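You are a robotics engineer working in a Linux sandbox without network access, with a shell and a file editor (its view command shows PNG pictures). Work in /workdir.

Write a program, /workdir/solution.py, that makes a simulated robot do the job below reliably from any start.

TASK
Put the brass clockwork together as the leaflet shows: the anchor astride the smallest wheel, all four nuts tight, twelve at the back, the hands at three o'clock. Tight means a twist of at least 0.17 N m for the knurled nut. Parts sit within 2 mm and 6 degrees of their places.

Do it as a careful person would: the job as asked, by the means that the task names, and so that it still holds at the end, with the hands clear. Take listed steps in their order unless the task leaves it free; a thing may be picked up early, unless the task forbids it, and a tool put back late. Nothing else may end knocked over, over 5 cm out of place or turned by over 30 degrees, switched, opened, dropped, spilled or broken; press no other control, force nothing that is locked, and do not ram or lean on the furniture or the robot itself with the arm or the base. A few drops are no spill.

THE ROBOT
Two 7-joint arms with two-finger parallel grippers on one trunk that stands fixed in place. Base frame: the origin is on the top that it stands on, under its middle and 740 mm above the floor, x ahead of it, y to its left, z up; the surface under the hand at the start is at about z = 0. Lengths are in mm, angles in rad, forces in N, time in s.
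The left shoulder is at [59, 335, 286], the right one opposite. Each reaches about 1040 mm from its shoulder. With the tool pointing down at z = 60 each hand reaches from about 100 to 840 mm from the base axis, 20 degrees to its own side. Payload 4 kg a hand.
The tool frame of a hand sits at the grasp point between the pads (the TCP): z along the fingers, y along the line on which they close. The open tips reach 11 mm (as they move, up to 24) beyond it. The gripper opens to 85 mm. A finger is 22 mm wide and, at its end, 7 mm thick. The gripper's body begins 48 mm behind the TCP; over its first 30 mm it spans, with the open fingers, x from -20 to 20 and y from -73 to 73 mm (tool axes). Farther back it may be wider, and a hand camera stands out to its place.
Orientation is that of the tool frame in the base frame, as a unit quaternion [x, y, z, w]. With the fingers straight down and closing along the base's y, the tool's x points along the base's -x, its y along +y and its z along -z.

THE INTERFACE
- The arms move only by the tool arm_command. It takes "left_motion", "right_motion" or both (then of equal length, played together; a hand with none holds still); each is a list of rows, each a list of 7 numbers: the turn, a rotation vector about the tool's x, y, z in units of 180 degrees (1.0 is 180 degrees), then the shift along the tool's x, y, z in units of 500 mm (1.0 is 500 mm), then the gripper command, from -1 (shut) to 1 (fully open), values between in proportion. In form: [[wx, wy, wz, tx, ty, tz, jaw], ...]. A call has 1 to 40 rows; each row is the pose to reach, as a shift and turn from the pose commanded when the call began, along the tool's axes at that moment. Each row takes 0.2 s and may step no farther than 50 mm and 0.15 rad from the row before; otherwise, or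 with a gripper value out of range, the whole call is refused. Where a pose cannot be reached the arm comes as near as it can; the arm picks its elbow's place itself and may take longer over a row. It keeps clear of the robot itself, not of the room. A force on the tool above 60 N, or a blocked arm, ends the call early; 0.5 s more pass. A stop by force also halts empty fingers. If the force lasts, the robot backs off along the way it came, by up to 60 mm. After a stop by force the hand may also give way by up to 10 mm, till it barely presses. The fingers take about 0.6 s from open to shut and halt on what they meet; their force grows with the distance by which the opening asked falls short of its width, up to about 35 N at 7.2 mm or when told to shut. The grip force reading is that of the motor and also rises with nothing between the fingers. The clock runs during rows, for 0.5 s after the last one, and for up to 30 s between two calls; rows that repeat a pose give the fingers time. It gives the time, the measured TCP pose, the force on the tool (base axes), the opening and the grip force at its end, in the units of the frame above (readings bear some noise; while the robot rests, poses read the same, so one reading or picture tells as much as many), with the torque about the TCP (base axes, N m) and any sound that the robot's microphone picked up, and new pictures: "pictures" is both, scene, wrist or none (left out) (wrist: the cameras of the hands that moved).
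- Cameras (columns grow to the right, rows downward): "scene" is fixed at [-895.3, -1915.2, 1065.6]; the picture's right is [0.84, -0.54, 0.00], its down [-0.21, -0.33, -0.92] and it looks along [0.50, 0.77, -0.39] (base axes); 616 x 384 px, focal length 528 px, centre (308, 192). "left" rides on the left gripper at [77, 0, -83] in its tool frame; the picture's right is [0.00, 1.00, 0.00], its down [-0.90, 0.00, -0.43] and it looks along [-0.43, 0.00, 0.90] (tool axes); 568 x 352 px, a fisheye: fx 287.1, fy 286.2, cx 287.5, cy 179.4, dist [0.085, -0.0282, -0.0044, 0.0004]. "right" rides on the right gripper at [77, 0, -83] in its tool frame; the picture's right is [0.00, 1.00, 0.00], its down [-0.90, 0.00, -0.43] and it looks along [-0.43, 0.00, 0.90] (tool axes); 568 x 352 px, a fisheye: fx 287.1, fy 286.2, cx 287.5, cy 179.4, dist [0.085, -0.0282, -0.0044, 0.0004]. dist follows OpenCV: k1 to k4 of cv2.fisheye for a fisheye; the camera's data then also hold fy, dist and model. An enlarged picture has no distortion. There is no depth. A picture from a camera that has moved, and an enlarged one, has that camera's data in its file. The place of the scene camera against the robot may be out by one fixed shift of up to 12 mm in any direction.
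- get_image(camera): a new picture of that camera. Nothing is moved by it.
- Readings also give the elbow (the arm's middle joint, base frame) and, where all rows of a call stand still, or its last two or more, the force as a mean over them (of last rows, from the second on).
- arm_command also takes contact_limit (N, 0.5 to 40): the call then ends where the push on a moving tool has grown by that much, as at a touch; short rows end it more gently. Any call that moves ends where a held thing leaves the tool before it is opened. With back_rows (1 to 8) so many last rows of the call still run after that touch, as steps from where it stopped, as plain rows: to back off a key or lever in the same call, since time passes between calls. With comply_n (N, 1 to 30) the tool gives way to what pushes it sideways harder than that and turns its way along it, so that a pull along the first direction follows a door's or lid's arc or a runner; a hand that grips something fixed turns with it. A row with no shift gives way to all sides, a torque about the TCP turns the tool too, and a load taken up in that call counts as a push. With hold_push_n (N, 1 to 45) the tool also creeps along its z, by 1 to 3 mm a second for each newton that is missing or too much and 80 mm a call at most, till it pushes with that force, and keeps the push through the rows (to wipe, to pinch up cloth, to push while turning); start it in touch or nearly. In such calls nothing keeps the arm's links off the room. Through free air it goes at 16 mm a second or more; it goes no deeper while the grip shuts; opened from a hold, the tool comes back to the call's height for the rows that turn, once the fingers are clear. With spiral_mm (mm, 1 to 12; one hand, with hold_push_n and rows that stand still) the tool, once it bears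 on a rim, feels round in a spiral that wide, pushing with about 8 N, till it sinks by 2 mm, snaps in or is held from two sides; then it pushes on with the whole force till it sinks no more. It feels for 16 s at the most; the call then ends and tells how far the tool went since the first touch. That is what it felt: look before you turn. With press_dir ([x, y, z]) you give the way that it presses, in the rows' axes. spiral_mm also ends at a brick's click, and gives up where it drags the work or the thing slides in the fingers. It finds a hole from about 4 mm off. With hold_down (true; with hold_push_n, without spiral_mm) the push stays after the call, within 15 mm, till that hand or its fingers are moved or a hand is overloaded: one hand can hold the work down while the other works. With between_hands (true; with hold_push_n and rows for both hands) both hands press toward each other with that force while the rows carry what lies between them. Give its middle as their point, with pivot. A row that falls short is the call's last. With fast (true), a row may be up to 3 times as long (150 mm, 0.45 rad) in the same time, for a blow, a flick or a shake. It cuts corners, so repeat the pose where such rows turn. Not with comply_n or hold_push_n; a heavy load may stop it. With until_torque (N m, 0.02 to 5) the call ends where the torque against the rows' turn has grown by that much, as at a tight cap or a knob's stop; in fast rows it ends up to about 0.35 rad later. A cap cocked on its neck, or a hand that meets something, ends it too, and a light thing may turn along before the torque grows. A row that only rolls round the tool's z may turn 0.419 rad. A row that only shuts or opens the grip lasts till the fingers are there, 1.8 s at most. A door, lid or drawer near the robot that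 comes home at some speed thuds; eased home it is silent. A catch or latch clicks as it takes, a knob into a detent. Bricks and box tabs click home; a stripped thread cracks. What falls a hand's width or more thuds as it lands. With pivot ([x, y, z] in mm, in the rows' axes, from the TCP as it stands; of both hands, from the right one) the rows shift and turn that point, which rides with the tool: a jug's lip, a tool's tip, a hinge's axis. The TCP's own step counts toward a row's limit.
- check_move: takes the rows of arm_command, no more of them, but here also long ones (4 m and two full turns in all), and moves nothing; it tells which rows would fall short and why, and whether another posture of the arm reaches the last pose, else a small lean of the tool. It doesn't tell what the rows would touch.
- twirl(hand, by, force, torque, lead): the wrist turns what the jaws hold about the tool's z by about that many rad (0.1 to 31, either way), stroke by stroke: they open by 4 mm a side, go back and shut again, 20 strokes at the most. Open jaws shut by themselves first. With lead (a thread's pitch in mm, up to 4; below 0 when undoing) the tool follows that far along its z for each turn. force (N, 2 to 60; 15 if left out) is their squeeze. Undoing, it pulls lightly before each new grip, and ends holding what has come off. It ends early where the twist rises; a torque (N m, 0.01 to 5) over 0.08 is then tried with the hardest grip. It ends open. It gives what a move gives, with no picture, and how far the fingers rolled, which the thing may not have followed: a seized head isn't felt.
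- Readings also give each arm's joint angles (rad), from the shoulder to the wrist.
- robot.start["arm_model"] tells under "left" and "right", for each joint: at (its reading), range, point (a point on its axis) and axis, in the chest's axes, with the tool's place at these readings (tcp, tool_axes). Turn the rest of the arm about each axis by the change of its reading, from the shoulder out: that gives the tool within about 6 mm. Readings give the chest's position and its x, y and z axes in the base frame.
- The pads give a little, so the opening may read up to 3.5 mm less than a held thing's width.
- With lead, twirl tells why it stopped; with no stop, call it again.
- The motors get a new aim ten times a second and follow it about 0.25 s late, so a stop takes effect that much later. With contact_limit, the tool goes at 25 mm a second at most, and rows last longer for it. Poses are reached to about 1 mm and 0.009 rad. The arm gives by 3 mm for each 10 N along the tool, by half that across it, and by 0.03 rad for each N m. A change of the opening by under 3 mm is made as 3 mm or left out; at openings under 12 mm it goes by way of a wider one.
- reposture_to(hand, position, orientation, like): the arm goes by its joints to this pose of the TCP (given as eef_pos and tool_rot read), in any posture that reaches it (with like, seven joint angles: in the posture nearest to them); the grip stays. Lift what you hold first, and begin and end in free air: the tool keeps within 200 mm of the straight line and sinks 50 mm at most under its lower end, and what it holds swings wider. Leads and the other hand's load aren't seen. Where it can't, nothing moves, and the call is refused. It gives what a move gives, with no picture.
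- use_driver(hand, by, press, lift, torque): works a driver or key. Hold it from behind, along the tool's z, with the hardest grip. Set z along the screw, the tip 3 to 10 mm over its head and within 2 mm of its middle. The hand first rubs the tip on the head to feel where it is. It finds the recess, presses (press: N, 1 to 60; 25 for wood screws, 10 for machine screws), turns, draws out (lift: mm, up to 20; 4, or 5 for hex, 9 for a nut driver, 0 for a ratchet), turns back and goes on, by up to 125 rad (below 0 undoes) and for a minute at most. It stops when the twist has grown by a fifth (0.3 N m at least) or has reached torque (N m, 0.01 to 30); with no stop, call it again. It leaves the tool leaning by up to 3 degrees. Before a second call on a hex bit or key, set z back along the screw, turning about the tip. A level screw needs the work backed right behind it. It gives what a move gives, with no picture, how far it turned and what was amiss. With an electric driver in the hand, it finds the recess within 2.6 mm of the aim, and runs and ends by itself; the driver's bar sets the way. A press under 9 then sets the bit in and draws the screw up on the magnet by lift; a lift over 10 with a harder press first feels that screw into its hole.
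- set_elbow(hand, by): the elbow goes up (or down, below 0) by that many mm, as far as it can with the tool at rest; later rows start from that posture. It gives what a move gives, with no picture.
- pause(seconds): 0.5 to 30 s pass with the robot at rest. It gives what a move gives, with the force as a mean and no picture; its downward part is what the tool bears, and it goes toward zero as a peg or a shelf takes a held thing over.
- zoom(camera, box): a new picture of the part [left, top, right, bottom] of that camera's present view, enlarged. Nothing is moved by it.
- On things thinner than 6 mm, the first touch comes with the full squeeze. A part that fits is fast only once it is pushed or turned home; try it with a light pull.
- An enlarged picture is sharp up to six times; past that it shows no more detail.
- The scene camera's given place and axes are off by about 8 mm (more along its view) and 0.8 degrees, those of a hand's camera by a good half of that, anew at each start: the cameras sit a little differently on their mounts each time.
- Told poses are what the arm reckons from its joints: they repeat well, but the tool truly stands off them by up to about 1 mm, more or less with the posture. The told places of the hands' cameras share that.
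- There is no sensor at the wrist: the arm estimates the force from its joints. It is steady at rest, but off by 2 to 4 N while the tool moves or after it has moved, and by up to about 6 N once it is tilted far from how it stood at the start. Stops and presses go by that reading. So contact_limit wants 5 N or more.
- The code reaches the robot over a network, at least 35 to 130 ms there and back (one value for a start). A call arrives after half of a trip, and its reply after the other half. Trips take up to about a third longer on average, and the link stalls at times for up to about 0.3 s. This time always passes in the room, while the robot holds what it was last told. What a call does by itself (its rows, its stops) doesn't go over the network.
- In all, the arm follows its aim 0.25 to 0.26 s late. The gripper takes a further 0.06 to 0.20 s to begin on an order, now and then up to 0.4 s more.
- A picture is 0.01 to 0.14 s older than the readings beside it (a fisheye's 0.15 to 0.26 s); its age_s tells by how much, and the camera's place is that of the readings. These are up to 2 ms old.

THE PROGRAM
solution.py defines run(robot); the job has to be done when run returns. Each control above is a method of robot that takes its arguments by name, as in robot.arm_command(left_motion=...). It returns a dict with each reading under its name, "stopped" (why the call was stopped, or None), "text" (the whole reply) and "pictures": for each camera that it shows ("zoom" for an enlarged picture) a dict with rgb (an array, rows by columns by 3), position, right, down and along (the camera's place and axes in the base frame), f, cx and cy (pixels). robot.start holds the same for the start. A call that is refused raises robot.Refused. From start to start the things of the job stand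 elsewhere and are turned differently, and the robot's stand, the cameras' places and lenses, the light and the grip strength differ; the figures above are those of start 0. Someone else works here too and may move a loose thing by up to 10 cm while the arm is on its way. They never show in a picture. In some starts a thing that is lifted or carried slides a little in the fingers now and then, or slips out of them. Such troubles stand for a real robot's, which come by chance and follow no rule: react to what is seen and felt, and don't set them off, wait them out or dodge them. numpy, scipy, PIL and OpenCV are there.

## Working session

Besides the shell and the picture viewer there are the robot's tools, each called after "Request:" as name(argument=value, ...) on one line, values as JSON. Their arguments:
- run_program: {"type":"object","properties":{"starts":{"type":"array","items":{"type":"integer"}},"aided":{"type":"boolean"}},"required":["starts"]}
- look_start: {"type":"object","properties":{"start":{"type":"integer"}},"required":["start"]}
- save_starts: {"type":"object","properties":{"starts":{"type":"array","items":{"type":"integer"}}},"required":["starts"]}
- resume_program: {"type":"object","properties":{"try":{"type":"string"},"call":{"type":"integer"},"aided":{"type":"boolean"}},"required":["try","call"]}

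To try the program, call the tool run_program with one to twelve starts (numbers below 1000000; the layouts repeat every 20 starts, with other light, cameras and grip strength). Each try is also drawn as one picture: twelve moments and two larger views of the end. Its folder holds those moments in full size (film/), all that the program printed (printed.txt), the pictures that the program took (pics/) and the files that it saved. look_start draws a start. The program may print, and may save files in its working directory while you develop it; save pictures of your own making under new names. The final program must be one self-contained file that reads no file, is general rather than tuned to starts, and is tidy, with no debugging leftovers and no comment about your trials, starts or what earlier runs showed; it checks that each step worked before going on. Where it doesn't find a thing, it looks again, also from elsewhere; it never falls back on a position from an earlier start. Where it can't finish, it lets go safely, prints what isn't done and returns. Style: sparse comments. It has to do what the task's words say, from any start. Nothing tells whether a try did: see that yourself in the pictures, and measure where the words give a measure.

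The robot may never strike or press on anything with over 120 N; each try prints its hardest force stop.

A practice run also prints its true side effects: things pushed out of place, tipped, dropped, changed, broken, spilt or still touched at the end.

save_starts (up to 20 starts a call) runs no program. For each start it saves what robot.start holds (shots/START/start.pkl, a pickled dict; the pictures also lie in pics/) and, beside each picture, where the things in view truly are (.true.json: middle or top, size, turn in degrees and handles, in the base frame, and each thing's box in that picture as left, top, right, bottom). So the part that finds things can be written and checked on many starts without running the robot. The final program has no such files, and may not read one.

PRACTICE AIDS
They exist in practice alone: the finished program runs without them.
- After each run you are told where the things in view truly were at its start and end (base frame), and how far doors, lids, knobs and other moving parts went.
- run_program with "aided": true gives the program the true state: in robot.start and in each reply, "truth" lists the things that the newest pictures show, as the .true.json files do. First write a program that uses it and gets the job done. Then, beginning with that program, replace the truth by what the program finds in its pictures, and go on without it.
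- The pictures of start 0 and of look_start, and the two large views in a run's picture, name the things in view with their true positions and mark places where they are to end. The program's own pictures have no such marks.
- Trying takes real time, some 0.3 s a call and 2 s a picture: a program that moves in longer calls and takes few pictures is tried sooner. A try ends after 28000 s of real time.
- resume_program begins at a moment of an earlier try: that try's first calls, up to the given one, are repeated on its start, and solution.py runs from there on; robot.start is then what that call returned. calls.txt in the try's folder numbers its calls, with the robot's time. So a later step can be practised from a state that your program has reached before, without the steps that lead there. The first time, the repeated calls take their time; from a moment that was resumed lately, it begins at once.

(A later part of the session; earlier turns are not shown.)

```bash
cd /workdir; cat src/a_base.py src/f_arm.py
```

```text
"""Assembles the brass clockwork with two arms and their hand cameras.

Lengths are in mm, angles in rad; a pose is a 4 x 4 matrix in the base frame.
"""
import collections
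import contextlib
import functools
import itertools

import cv2
import numpy as np
from scipy import ndimage
from scipy.optimize import least_squares
from scipy.spatial.transform import Rotation

PI = np.pi
UP = np.array([0.0, 0.0, 1.0])
ROUND, SQUARE = np.arange(24) * PI / 12, np.arange(4) * PI / 2
inv = np.linalg.inv
norm = np.linalg.norm


# ---------------------------------------------------------------- poses

def pose(at=(0, 0, 0), turn=(0, 0, 0)):
    T = np.eye(4)
    T[:3, :3] = turn if np.ndim(turn) == 2 else cv2.Rodrigues(np.array(turn, float))[0]
    T[:3, 3] = at
    return T


def yawed(angle, at=(0, 0, 0)):
    return pose(at, (0, 0, angle))


def rotvec(R):
    return Rotation.from_matrix(R[:3, :3]).as_rotvec()


def carry(T, points):
    return np.asarray(points, float) @ T[:3, :3].T + T[:3, 3]


def shifted(T, by):
    return pose(T[:3, 3] + by, T[:3, :3])


def nudged(T, step):
    """T shifted by step[:3] and turned by step[3:] about its own origin."""
    return pose(T[:3, 3] + step[:3], pose(turn=step[3:])[:3, :3] @ T[:3, :3])


def gap(A, B):
    """The step that nudges A to B."""
    return np.r_[B[:3, 3] - A[:3, 3], rotvec(B[:3, :3] @ A[:3, :3].T)]


def dot(a, b):
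    return (a * b).sum(-1)


def unit(v):
    return v / np.maximum(norm(v, axis=-1, keepdims=True), 1e-12)


def wrap(angle, period=2 * PI):
    return (angle + period / 2) % period - period / 2


def heading(v):
    return np.arctan2(v[..., 1], v[..., 0])


def flat(angle):
    return np.stack([np.cos(angle), np.sin(angle), np.zeros_like(angle, float)], -1)


def swing(a, b):
    """The shortest rotation vector from direction a to direction b."""
    axis = np.cross(a, b)
    if norm(axis) < 1e-9:
        return np.array([0.0 if a @ b > 0 else PI, 0, 0])
    return unit(axis) * np.arctan2(norm(axis), a @ b)


def tilt_of(T):
    return np.arccos(np.clip(T[..., 2, 2], -1, 1))


def levelled(T):
    return nudged(T, np.r_[0, 0, 0, swing(T[:3, 2], UP * np.sign(T[2, 2]))])


def squared(T, like):
    """T turned about its z by the quarter turns that bring it nearest to another pose."""
    return T @ yawed(-PI / 2 * round(heading((inv(like) @ T)[:3, 0]) / (PI / 2)))


# ---------------------------------------------------------------- an arm and its camera

FLIP = np.diag([1.0, -1.0, -1.0])
JOINT_AXES = np.array([(0, 0, 1)] + [(0, 1, 0), (0, 0, -1)] * 3)
GRAIN = np.array([1, 1, 1, 300, 300, 300])
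TABLE_GREEN = np.array([100, 138, 110]) / 255


class Setback(Exception):
    """A step did not work; the job goes back to looking."""


class Refusal(Setback):
    """The robot would not take an order; nothing has moved."""


class Slip(Setback):
    """What was held has left the fingers."""


def pointing_down(yaw, lean=(0, 0, 0)):
    return pose(turn=lean)[:3, :3] @ yawed(yaw)[:3, :3] @ FLIP


def told_camera(picture):
    u, _, vt = np.linalg.svd(np.c_[picture['right'], picture['down'], picture['along']])
    return pose(picture['position'], u @ vt)


def straight(A, B, shift=40.0, turn=0.13):
    step = gap(A, B)
    count = int(max(1, np.ceil(norm(step[:3]) / shift), np.ceil(norm(step[3:]) / turn)))
    return [nudged(A, step * (k + 1) / count) for k in range(count)]


def paced(poses, shift=42.0, turn=0.135):
    """Rows along a line of poses that start and end slowly."""
    steps = [gap(A, B) for A, B in zip(poses, poses[1:])]
    marks = np.cumsum([0] + [max(norm(s[:3]) / shift, norm(s[3:]) / turn, 1e-6) for s in steps])
    speeds = [0.4, 0.4]
    while sum(speeds) < marks[-1]:
        speeds.insert(len(speeds) // 2, 0.75 if len(speeds) < 4 else 1.0)
    rows = []
    for mark in np.cumsum(speeds) / sum(speeds) * marks[-1]:
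        k = min(np.searchsorted(marks, mark), len(steps)) - 1
        rows.append(nudged(poses[k], steps[k] * (mark - marks[k]) / (marks[k + 1] - marks[k])))
    return rows


class Arm:
    def __init__(self, robot, readings, side):
        self.robot, self.readings, self.side = robot, readings, side
        self.sign = 1 if side == 'left' else -1
        self.mirror = np.array([-self.sign, 1] * 3 + [-self.sign])
        self.base = np.r_[robot.start['arm_model'][side]['point'][0][:2], 0]
        self.shoulder = self.base + SHOULDER_HEIGHT * UP
        self.lens = robot.start['pictures'][side]
        self.camera_in_tool = inv(self.tool) @ told_camera(self.lens)
        self.mount, self.gains, self.calibrated = np.eye(4), np.ones(3), False
        self.width, self.load, self.load_in_tool, self.load_width = 85.0, None, None, 0.0
        self.mishaps = []

    def reading(self, name):
        return self.readings[f'{self.side}_{name}']

    @property
    def tool(self):
        return pose(self.reading('eef_pos'), Rotation.from_quat(self.reading('tool_rot')).as_matrix())

    @property
    def opening(self):
        return self.reading('grip_width')

    @property
    def empty(self):
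        return self.opening < 0.4 * self.load_width

    # Shape and reach

    def joints(self, T):
        """Elbow and wrist for tool poses, with the elbow up."""
        wrist = T[..., :3, 3] - HAND * T[..., :3, 2]
        span, line = norm(wrist - self.shoulder, axis=-1, keepdims=True), unit(wrist - self.shoulder)
        along = np.clip((span ** 2 + UPPER_ARM ** 2 - FOREARM ** 2) / (2 * span), 0, UPPER_ARM)
        return self.shoulder + along * line + np.sqrt(UPPER_ARM ** 2 - along ** 2) * unit(UP - line[..., 2:] * line), wrist

    def posture(self, T):
        """The joint angles for tool poses, with the elbow up."""
        elbow, wrist = self.joints(T)
        azimuth, forearm = heading(wrist - self.shoulder), unit(wrist - elbow)
        upper, fore = (np.arctan2(dot(v, flat(azimuth)), v[..., 2]) for v in (elbow - self.shoulder, forearm))
        side = flat(azimuth + PI / 2)
        R = np.stack([np.cross(side, forearm), side, forearm], -2) @ (T @ yawed(PI))[..., :3, :3]
        twist, roll = heading(R[..., 2]), heading(R[..., 2, :] * (-1, 1, 0))
        return self.mirror * np.stack([azimuth, upper, 0 * roll, wrap(fore - upper), -twist, tilt_of(R), -roll], -1)

    def tool_at(self, angles):
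        T = pose(self.shoulder)
        for angle, axis, length in zip(angles * self.mirror, JOINT_AXES, (0, UPPER_ARM, 0, FOREARM, 0, HAND, 0)):
            T = T @ pose(turn=angle * axis) @ pose(length * UP)
        return T @ yawed(PI)

    def strain(self, T):
        """How awkward tool poses are; infinite where the arm cannot take them."""
        T = np.asarray(T)
        angles = np.moveaxis(self.posture(T), -1, 0)
        inward, (twist, hinge, roll) = angles[0], np.abs(angles[4:])
        out = self.joints(T)[1] - self.shoulder
        span = norm(out, axis=-1)
        within = ((252 < span) & (span < 722) & (norm(out[..., :2], axis=-1) > 140) & (-2.9 < inward) & (inward < 1.6)
                  & (twist < 2.2) & (0.08 < hinge) & (hinge < 1.95) & (roll < 2.6))
        cost = ((roll / 2) ** 4 + 0.2 * roll + (twist / 1.7) ** 4 + ramp(span, 660, 722) + ramp(hinge, 0.3, 0.05)
                + ramp(-self.sign * T[..., 1, 3], 0, 330))
        return np.where(within, cost, np.inf)

    def reaches(self, T):
        return np.isfinite(self.strain(T)).all()

    def hand(self, T=None):
        T = self.tool if T is None else T
        bodies = [(gripper(self.opening), T)]
        return bodies + [(self.load.kind.shape, T @ self.load_in_tool)] if self.load else bodies

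    def limbs(self, T=None):
        elbow, wrist = self.joints(self.tool if T is None else T)
        if T is None:
            elbow = np.array(self.reading('elbow'), float)
        return [link(self.shoulder, elbow), link(elbow, wrist)]

    def polar(self, T):
        """Azimuth, radius, height, roll and lean of a tool pose about this arm's base."""
        out = T[:3, 3] - self.base
        azimuth, lean = heading(out), swing(-UP, T[:3, 2])
        roll = wrap(heading(pose(turn=-lean)[:3, :3] @ T[:3, 0]) - azimuth)
        return np.r_[azimuth, norm(out[:2]), out[2], roll, carry(yawed(-azimuth), lean)[:2]]

    def from_polar(self, c):
        return yawed(c[0], self.base) @ pose((c[1], 0, c[2]), pointing_down(c[3], (c[4], c[5], 0)))

    def legs(self, stops):
        """Lines of poses through the stops, each with whether the joints sweep it or the tool goes straight."""
        drift = self.reading('joint angles') - self.posture(self.tool)
        for A, B in zip([self.tool, *stops], stops):
            a, b = self.posture(A) + drift, self.posture(B)
            plain = np.abs(b - self.posture(A))[::2].max() < 0.05 or np.abs(b - a)[::2].max() < 0.45
            if plain and (self.reaches(straight(A, B, 25)) or not self.reaches(A)):
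                yield False, straight(A, B, 25)
                continue
            drift, off = 0, gap(self.tool_at(a), A)
            pieces = int(abs(b[0] - a[0]) / 1.2) + 1
            count = int(np.abs((b - a) * (24, 24, 8, 16, 8, 12, 6)).max() / pieces) + 1
            for shares in np.linspace(0, 1, pieces * count + 1)[1:].reshape(pieces, count):
                yield True, [nudged(self.tool_at(a + (b - a) * s), off * (1 - s)) for s in shares]

    def detours(self, goal, random):
        """Stops on the way to the goal, the low and direct ways first."""
        yield []
        for rise in (0, 35, 75, 130, 200, 280):
            level = max(self.tool[2, 3], goal[2, 3]) + rise
            up, over = (shifted(T, (level - T[2, 3]) * UP) for T in (self.tool, goal))
            a, b = self.polar(up), self.polar(over)
            drawn_in = ([np.r_[c[0], radius, c[2:]] for c in (a, b)] for radius in (280, 180))
            for bends in ([], [np.r_[b[0], a[1:]]], [np.r_[a[0], b[1:]]], *drawn_in):
                yield [up, *map(self.from_polar, bends), over]
        for _ in range(60):
            up, over = (T @ pose((0, 0, -random.choice((0, 40, 90)))) for T in (self.tool, goal))
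            a, b = self.polar(up), self.polar(over)
            via = a + (b - a) * random.random(6)
            via[1:3], via[4:] = random.uniform((250, 170), (560, 450)), 0
            yield [up, self.from_polar(via), over]

    def routes(self, goal, random):
        for stops in self.detours(goal, random):
            stops = [B for A, B in zip([self.tool, *stops], stops) if norm(gap(A, B) * GRAIN) > 2]
            stops = [T for T in stops if norm(gap(T, goal) * GRAIN) > 2] + [goal]
            if self.reaches(stops):
                yield list(self.legs(stops))

    # Moving

    def call(self, name, **arguments):
        try:
            reply = getattr(self.robot, name)(**arguments)
        except self.robot.Refused as refusal:
            raise Refusal(f'{name} was refused: {refusal}')
        self.readings.update(reply)
        if self.load:
            self.load.T = self.tool @ self.load_in_tool
            if self.empty:
                raise Slip(f'the {self.load.kind.name} left the fingers')
        return reply

    def rows(self, poses):
        back, jaw = inv(self.tool), float(np.clip(self.width / 42.5 - 1, -1, 1))
        return [[*map(float, np.r_[rotvec(back @ T) / PI, (back @ T)[:3, 3] / 500]), jaw] for T in poses]

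    def send(self, poses, **options):
        """Runs through the poses; gives the reason if something stopped the arm."""
        while poses:
            count = 40 if options else 20
            batch, poses = poses[:count], poses[count:]
            reply = self.call('arm_command', **{self.side + '_motion': self.rows(batch)}, pictures='none', **options)
            if reply['stopped']:
                return reply['stopped']
            miss = gap(self.tool, batch[-1])
            if 'hold_push_n' not in options and (norm(miss[:3]) > 14 or norm(miss[3:]) > 0.06):
                return 'the arm fell short'
        return None

    def follow(self, line):
        rows = paced(line)
        stop = self.send(rows + [rows[-1]] * 2)
        if stop:
            self.mishaps.append(line[-1])
            raise Setback(stop)

    def sweep(self, line):
        """Goes by the joints to the line's end, which also keeps the elbow up."""
        T = line[-1]
        try:
            stop = self.call('reposture_to', hand=self.side, position=T[:3, 3].tolist(), like=self.posture(T).tolist(),
                             orientation=Rotation.from_matrix(T[:3, :3]).as_quat().tolist())['stopped']
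        except Refusal:
            return self.follow([self.tool, *line])
        if stop:
            raise Setback(stop)

    def move(self, goal):
        self.follow([self.tool, goal])

    def settle(self, goal, within):
        """Takes out what is left between the measured pose and the goal."""
        for _ in range(3):
            miss = gap(self.tool, goal)
            if norm(miss[:3]) < within and norm(miss[3:]) < 0.012:
                break
            self.move(goal)

    def set_fingers(self, width):
        if width == self.width and abs(width - self.opening) < 3:
            return
        self.width = width
        self.call('arm_command', **{self.side + '_motion': self.rows([self.tool] * 4)}, pictures='none')

    # Looking

    def zoom(self, box):
        picture = self.robot.zoom(camera=self.side, box=[float(x) for x in box])['pictures']['zoom']
        return View(picture, told_camera(picture) @ self.mount, self.gains, self.hand()[:1])

    def look(self, point, radius):
        """An enlarged view of what lies within the radius of a point."""
        p = carry(inv(self.tool @ self.camera_in_tool @ self.mount), point)
        lens, size = self.lens, np.array(self.lens['rgb'].shape[1::-1])
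        uv = cv2.fisheye.distortPoints((p[:2] / p[2]).reshape(1, 1, 2), np.diag([lens['f'], lens['fy'], 1.0]),
                                       np.array(lens['dist'], float)).ravel() + (lens['cx'], lens['cy'])
        uv = np.clip(uv, 12, size - 12)
        half = np.minimum(max(47, lens['f'] * np.arctan(radius / norm(p))), np.minimum(uv, size - uv))
        return self.zoom([*(uv - half), *(uv + half)])

    def look_wide(self):
        return self.zoom([0, 0, *self.lens['rgb'].shape[1::-1]])

    def balance_colours(self, view):
        hue, sat, val = cv2.split(cv2.cvtColor(view.rgb, cv2.COLOR_RGB2HSV))
        green = (hue > 68) & (hue < 190) & (sat > 0.1) & (val > 0.18) & view.downward
        if green.mean() > 0.05:
            self.gains = self.gains * TABLE_GREEN / np.median(view.rgb[green], axis=0)

    def gaze(self, point, R, distance, slant=0.2, aside=0.0):
        """The tool pose from which the camera sees a point at this distance, slant rad off the tool's axis."""
        sight = unit(np.array([-np.tan(slant), np.tan(aside), 1]))
        return pose(point - R @ (CAMERA_AT + distance * sight), R)
```

```bash
cd /workdir; cat src/h_plan.py
```

```text
# ---------------------------------------------------------------- choosing arms, grips and places

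class Step:
    """A part and its seat on its host.

    turns: the yaws at which it may sit.
    guide: what it slides onto; entry: how far above the seat the fit begins.
    """

    def __init__(self, kind, host, seat, turns, guide, entry):
        self.kind, self.host, self.seat, self.turns = kind, host, np.array(seat, float), turns
        self.guide, self.entry = Shape(guide), entry
        self.clear = self.guide.high[2] - seat[2]
        self.part, self.screwed, self.done = None, 0.0, False


def leaflet_steps():
    post = [prism for prism in PLATE.shape.prisms if prism[8] > 3]
    astride = heading(np.subtract(PINS[3], PINS[4]))
    return [*(Step(kind, BLOCK, (*at, DECK), ROUND, pin(at), PIN_TOP - DECK) for kind, at in zip(WHEELS, PINS)),
            Step(ANCHOR, BLOCK, (*PINS[4], DECK), [astride], pin(PINS[4]), PIN_TOP - DECK),
            *(Step(PILLAR, BLOCK, (*at, DECK), ROUND, stud(at), STUD_TOP - DECK) for at in STUDS),
            Step(PLATE, BLOCK, (0, 0, TOP - 2.5), SQUARE, sum(map(stud, STUDS), []), STUD_TOP - TOP + 2.5),
            *(Step(NUT, BLOCK, (*at, TOP), ROUND, stud(at), STUD_TOP - TOP) for at in STUDS),
            Step(DIAL, PLATE, (0, 0, 2.5), [0], post, 12.9),
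            Step(HOUR, PLATE, (0, 0, 15.4), [-PI / 2], post, 10.9),
            Step(MINUTE, PLATE, (0, 0, 26.3), [0], post, 10.4)]


# The tool's pose in the part's frame as the fingers close (at) and once the part has settled in them (held).
Grip = collections.namedtuple('Grip', 'at held width cost family')
SLACK = 12


def pad_pose(hold, lean, beyond, higher):
    """The tool leaning about its closing line, a pad's corner beyond the part's axis; and the length of contact."""
    width, low, high = hold
    R, side = pose(turn=(0, lean, 0))[:3, :3] @ FLIP, -1 if lean < 0 else 1
    corner = np.array([side * (22 * max(0, np.cos(lean)) - beyond), 0, low + higher - min(1.2, 4 * abs(lean))])
    T = pose(corner - R @ (11 * side, 0, fingertip(width)), R)
    axis = carry(inv(T), np.outer(np.arange(low, high, 0.25), UP))
    return T, 0.25 * ((np.abs(axis[:, 0]) < 11) & (axis[:, 2] < fingertip(width))).sum()


def rests(kind, held, width):
    """Costs and poses, the best first, in which a held part can be put down; a squat one that is tipped falls onto its foot."""
    found = []
    tips = (PI / 2,) if kind in (ANCHOR, PILLAR) else (0.9, 1.1, 1.3)
    for tilt in (0, *np.outer(tips, (1, -1)).ravel()):
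        T = pose(turn=tilt * held[:3, 1])
        T = shifted(T, -carry(T, kind.shape.middle) * (1, 1, 0) - lowest([(kind.shape, T)]) * UP)
        drop = max(0, 1.2 - lowest([(gripper(width), T @ held)]))
        if drop < 3.5:
            found.append((5 * min(abs(tilt), 1.3) + 1.5 * (1 + (T @ held)[2, 2]) + drop, shifted(T, drop * UP)))
    return sorted(found, key=lambda rest: rest[0])


@functools.lru_cache(None)
def grips(kind, last):
    """Ways to take a part; the last grip, which seats it, stands nearly upright on it."""
    sides = [(np.eye(4), kind.hold)] + ([(kind.flip, kind.under)] if kind.under and not last else [])
    ways = [(0, 11, 0)] + [(lean, 14, 0) for lean in (0.15, -0.15, 0.3, -0.3)]
    if not last:
        ways += itertools.product(np.outer(np.arange(0.45, 2, 0.15), (1, -1)).ravel(), (4.5, 7.5, 11, 15), (0, 7, 12))
    skews = (0, 0.17, -0.17, 0.35, -0.35, 0.52) if kind.faces == 6 and not last else (0,)
    found = []
    for family, ((frame, hold), way) in enumerate(itertools.product(sides, ways)):
        T, contact = pad_pose(hold, *way)
        label = np.eye(4) if kind.reversible else frame
        onward = [(0, None)] if last else rests(kind, label @ T, hold[0])
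        if contact < 5.5 or not onward:
            continue
        for roll in np.arange(kind.faces) * 2 * PI / kind.faces:
            if roll == 0 or kind.period > PI / 3:
                opened, shut = (clearance([(gripper(hold[0] + more), frame @ yawed(roll) @ T)], [(kind.shape, np.eye(4))], 2)
                                for more in (SLACK, 1.4))
            if min(opened, shut) > 0.2:
                cost = (5 if last else 1) * abs(way[0]) + 1.5 * ramp(contact, 13, 5) + ramp(opened, 2, 0.2) + onward[0][0]
                found += [Grip(frame @ yawed(roll + skew) @ T, label @ yawed(roll) @ T, hold[0], cost + 2 * abs(skew), family)
                          for skew in skews]
    return found


@functools.lru_cache(None)
def meeting_poses(sign):
    """Poses between the arms for a hand that leans towards the other one."""
    return np.array([pose(at, pointing_down(yaw, -sign * lean * flat(side)))
                     for at in itertools.product((270, 400, 530), (-130, 0, 130), (130, 190))
                     for yaw, lean, side in itertools.product(ROUND, (0.4, 0.8, 1.2), (-0.6, 0, 0.6))])


class Planner(Bench):
    def seats(self, step):
        return self.one(step.host).T @ np.array([yawed(turn, step.seat) for turn in step.turns])

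    def cheapest(self, offers, price, tries=1500):
        """The cheapest of (bound, ...) offers by a price that is never below the bound, and that price."""
        offers = [(offer[0], offer[0] + self.shake * self.random.random(), offer[1:])
                  for offer in offers if np.isfinite(offer[0])]
        best, choice = np.inf, None
        for bound, shaken, offer in sorted(offers, key=lambda offer: offer[1])[:tries]:
            if shaken >= 0.8 * best:
                break
            cost = price(*offer) + shaken - bound
            if cost < best:
                best, choice = cost, offer
        return best, choice

    def effort(self, arm, T, width, without, floor=0.8, margin=1.5):
        """How awkward it is to come to T with the fingers round this width, and to leave; infinite if it cannot be."""
        if lowest([(gripper(width), T)]) < floor:
            return np.inf
        line = [T @ pose((0, 0, -back)) for back in (0, 18, 45)] + [shifted(T, 25 * UP), shifted(T, 65 * UP)]
        cost = arm.strain(line).max() + 2 * sum(norm(gap(T, P) * GRAIN) < 100 for P in arm.mishaps)
        if not np.isfinite(cost):
            return np.inf
        hands = [(gripper(width + SLACK), P) for P in line[:3 if T[2, 2] < -0.99 else 5]]
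        near = clearance(hands, self.bodies(*without), 10)
        if near < margin:
            return np.inf
        tall = min(clearance(hands, self.tall(arm), 35), clearance(arm.limbs(T), self.fixed(arm), 25) + 10)
        return np.inf if tall < 16 else cost + 2 * ramp(near, 10, 1.5) + 2 * ramp(tall, 35, 16)

    def taking(self, arm, thing, grip, margin=1.5):
        without = [thing, self.one(REST)] if thing.kind is PLATE else [thing]
        return self.effort(arm, thing.T @ grip.at, grip.width, without, min(lowest([thing.body]), 3) + margin - 1.2, margin)

    def best_goal(self, arm, thing, held, width, goals, costs=0.0):
        """The cost and the goal of the handiest way to put a held thing down; costs are those of the goals."""
        costs = costs + np.zeros(len(goals))
        bounds = costs + arm.strain(goals @ held)
        cost, choice = self.cheapest(((bounds[k], k) for k in np.argsort(bounds)[:60]),
                                     lambda k: costs[k] + self.effort(arm, goals[k] @ held, width, [thing]))
        return cost, None if choice is None else goals[choice[0]]

    def finishes(self, thing, step):
        """Each arm and grip that can seat the part, after the cost of doing so."""
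        seats, costs, found = self.seats(step), {}, []
        for arm, (n, grip) in itertools.product(self.arms, enumerate(grips(step.kind, True))):
            key = arm, grip.family if len(seats) > 1 else n
            if key not in costs:
                costs[key] = self.best_goal(arm, thing, grip.held, grip.width, seats)[0]
            if np.isfinite(costs[key]):
                found.append((costs[key] + grip.cost, arm, grip))
        return sorted(found, key=lambda finish: finish[0])

    def free_places(self, thing, step):
        """Upright poses on bare places of the table, and what it costs to bring the part there and on to its seat."""
        radius, seat = thing.kind.radius, self.seats(step)[0, :3, 3]
        spots = np.array([(x, y, 0.0) for x in range(100, 800, 35) for y in range(-700, 701, 35)
                          if self.on_table((x, y)) > radius + 60])
        room = np.min([shape.distance(carry(inv(T), spots + z * UP)) for z in (5, 35)
                       for shape, T in self.bodies(thing) + self.fixed()], axis=0) - radius
        spots, room = spots[room > 20], room[room > 20]
        costs = (norm(spots - thing.middle, axis=1) + 0.5 * norm(spots - seat, axis=1)) / 400 + 2 * ramp(room, 90, 20)
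        places = np.array([yawed(turn, spot) for spot in spots for turn in ROUND]).reshape(-1, 4, 4)
        onward = np.full(len(places), 8.0)
        families = {}
        for cost, arm, grip in self.finishes(thing, step):
            if families.setdefault(arm, grip.family) == grip.family or len(step.turns) == 1:
                onward = np.minimum(onward, cost + arm.strain(places @ grip.at))
        return places, np.repeat(costs, len(ROUND)) + onward

    def best_rest(self, arm, thing, held, width, places, costs):
        """The cost and the goal of the handiest way to put a held part on one of the places."""
        for extra, rest in rests(thing.kind, held, width)[:3]:
            if tilt_of(rest) < 0.1 or arm.load or tilt_of(thing.T) > 0.15:
                cost, goal = self.best_goal(arm, thing, held, width, places @ rest, costs + extra)
                if goal is not None:
                    return cost, goal
        return np.inf, None

    def best_meeting(self, arm, thing, held, width, step):
        """The cost of handing a held part over in the air; the part's pose then and the other arm's grip."""
        other, offers = self.other(arm), []
        poses = meeting_poses(arm.sign) @ inv(held)
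        giving = arm.strain(poses @ held) + poses[:, 2, 3] / 100
        poses, giving = poses[np.isfinite(giving)], giving[np.isfinite(giving)]
        for grip in grips(thing.kind, True):
            way = [(gripper(grip.width + SLACK), grip.at @ pose((0, 0, -back))) for back in (0, 25, 50)]
            if grip.family == 0 and clearance([(gripper(width + SLACK), held)], way, 10) > 8:
                onward = min(4, self.best_goal(other, thing, grip.held, grip.width, self.seats(step))[0])
                costs = giving + other.strain(poses @ grip.at) + onward
                offers += [(costs[k], poses[k], grip, onward + poses[k, 2, 3] / 100) for k in np.argsort(costs)[:40]]

        def price(T, grip, cost):
            before = T @ grip.at @ pose((0, 0, -45))
            if clearance(arm.limbs(T @ held), other.limbs(before), 60) < 50 or self.room(other, before) < 15:
                return np.inf
            return cost + self.effort(arm, T @ held, width, [thing]) + self.effort(other, T @ grip.at, grip.width, [thing])

        cost, choice = self.cheapest(offers, price)
        return cost, choice and choice[:2]

    def best_relay(self, arm, thing, held, width, step, places):
        """The cost of getting a held part on towards its seat, and whether that is by the other hand."""
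        cost, goal = self.best_rest(arm, thing, held, width, *places)
        if goal is not None and tilt_of(goal) < 0.1:
            return cost, False
        return min((cost + 8, False), (self.best_meeting(arm, thing, held, width, step)[0], True))

    def plan_direct(self, thing, step):
        offers = [(cost + arm.strain(thing.T @ grip.at), arm, grip, cost) for cost, arm, grip in self.finishes(thing, step)]
        return self.cheapest(offers, lambda arm, grip, cost: cost + self.taking(arm, thing, grip))

    def plan_relay(self, thing, step):
        """An arm and a grip that put a part on a handier spot, and upright if that can be done in one go."""
        table, places, onward = grips(thing.kind, False), self.free_places(thing, step), {}
        least, floor = places[1].min(initial=np.inf), min(lowest([thing.body]), 3)

        def price(arm, grip):
            key = arm, grip.family
            cost = self.taking(arm, thing, grip) if np.isfinite(onward.get(key, 0)) else np.inf
            if np.isfinite(cost) and key not in onward:
                onward[key] = max(0, self.best_relay(arm, thing, grip.held, grip.width, step, places)[0] - least)
            return cost + grip.cost + onward.get(key, 0)

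        poses = thing.T @ np.array([grip.at for grip in table])
        offers = [(strain + grip.cost, arm, grip) for arm in self.arms for strain, grip, T in zip(arm.strain(poses), table, poses)
                  if np.isfinite(strain) and lowest([(gripper(grip.width), T)]) > floor]
        cost, choice = self.cheapest(offers, price)
        return cost + least, choice

    def plan(self, thing, step):
        """The arm, its grip, and whether that grip is the last."""
        cost, direct = self.plan_direct(thing, step)
        relay_cost, relay = self.plan_relay(thing, step) if cost > 6 else (np.inf, None)
        print(f'plan {thing.kind.name}: direct {cost:.1f} relay {relay_cost:.1f}')  # dev
        if not (direct or relay):
            raise Setback(f'no grip on the {thing.kind.name}')
        return (*direct[:2], True) if cost <= relay_cost else (*relay, False)

    def spinning_room(self, T):
        """What is left between the tall things and a hand that spins over any stud of a block at T."""
        points = carry(T, [(*at, z) for at in STUDS for z in (190, 240)])
        return min(shape.distance(carry(inv(P), points)).min() for arm in self.arms for shape, P in self.tall(arm)) - SPIN

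    def turning_ways(self, block, turn):
        """Costs, lifts and free ways for the block: out to where there is room, round, and back to near its place."""
        scene, shifts = self.bodies(block) + self.fixed(), [(0, 0), *itertools.product((15, 30, 43, 60, 75, 105), ROUND[::2])]
        for lift, share, (out, angle) in itertools.product((8, 22, 66), (1, 0.5), shifts):
            way = [nudged(block.T, np.r_[s * out * flat(angle), 0, 0, 0]) for s in (0, 0.3, 0.6)]
            way += [nudged(block.T, np.r_[out * flat(angle), 0, 0, s * share * turn]) for s in np.linspace(0, 1, 15)]
            room = clearance([(BLOCK.shape, shifted(T, (lift + z) * UP)) for T in way[1:] for z in (-4, 8)], scene, 12)
            if room < 3 or self.on_table(way[-1][:3, 3]) < 110 or (lift > 8 and out > 75):
                continue
            for stay in {0, min(out, 43), out}:
                back = [shifted(way[-1], s * (stay - out) * flat(angle)) for s in (0.3, 0.6, 1)]
                left = clearance([(BLOCK.shape, T) for T in back], scene)
                if left > 4:
                    cost = lift / 6 + out / 50 + 6 * (1 - share) + 4 * ramp(room, 12, 3) + 2 * ramp(left, 30, 4)
                    cost += 20 * ramp(self.spinning_room(back[-1] @ yawed((1 - share) * turn)), 8, -22)
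                    yield cost + 4 * ramp(norm((back[-1][:3, 3] - self.home)[:2]), 45, 50), lift, np.array(way + back)

    def plan_turn(self, block, turn):
        """An arm, its grip across two pins, the block's way round and its lift."""
        pairs, offers = [], []
        for k, roll in itertools.product((0, 2, 3, 4), (PI / 2, -PI / 2)):
            across = np.r_[PINS[k], 0]
            width = norm(across) + 5.2
            T = pose(across / 2 + (DECK + 9 + fingertip(width)) * UP, pointing_down(heading(across) + roll))
            if clearance([(gripper(width + SLACK), T)], [(BLOCK.shape, np.eye(4))], 5) > 3:
                pairs.append(Grip(T, T, width, (62 - width) / 8, k))
        for cost, lift, way in self.turning_ways(block, turn):
            tops = carry(way[-1], [(*at, TOP) for at in STUDS + PINS])
            reach = np.min([arm.strain([pose(top, pointing_down(heading(top - arm.base))) for top in tops])
                            for arm in self.arms], axis=0)
            for arm, grip in itertools.product(self.arms, pairs):
                total = cost + 2 * min(reach.max(), 5) + grip.cost
                offers.append((total + arm.strain(way @ grip.at).max(), arm, grip, way, lift, total))
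        choice = self.cheapest(offers, lambda arm, grip, way, lift, total: total + max(
            self.effort(arm, T @ grip.at, grip.width, [block]) for T in way[::4]))[1]
        if choice is None:
            raise Setback('there is no room to turn the block')
        return choice[:4]
```

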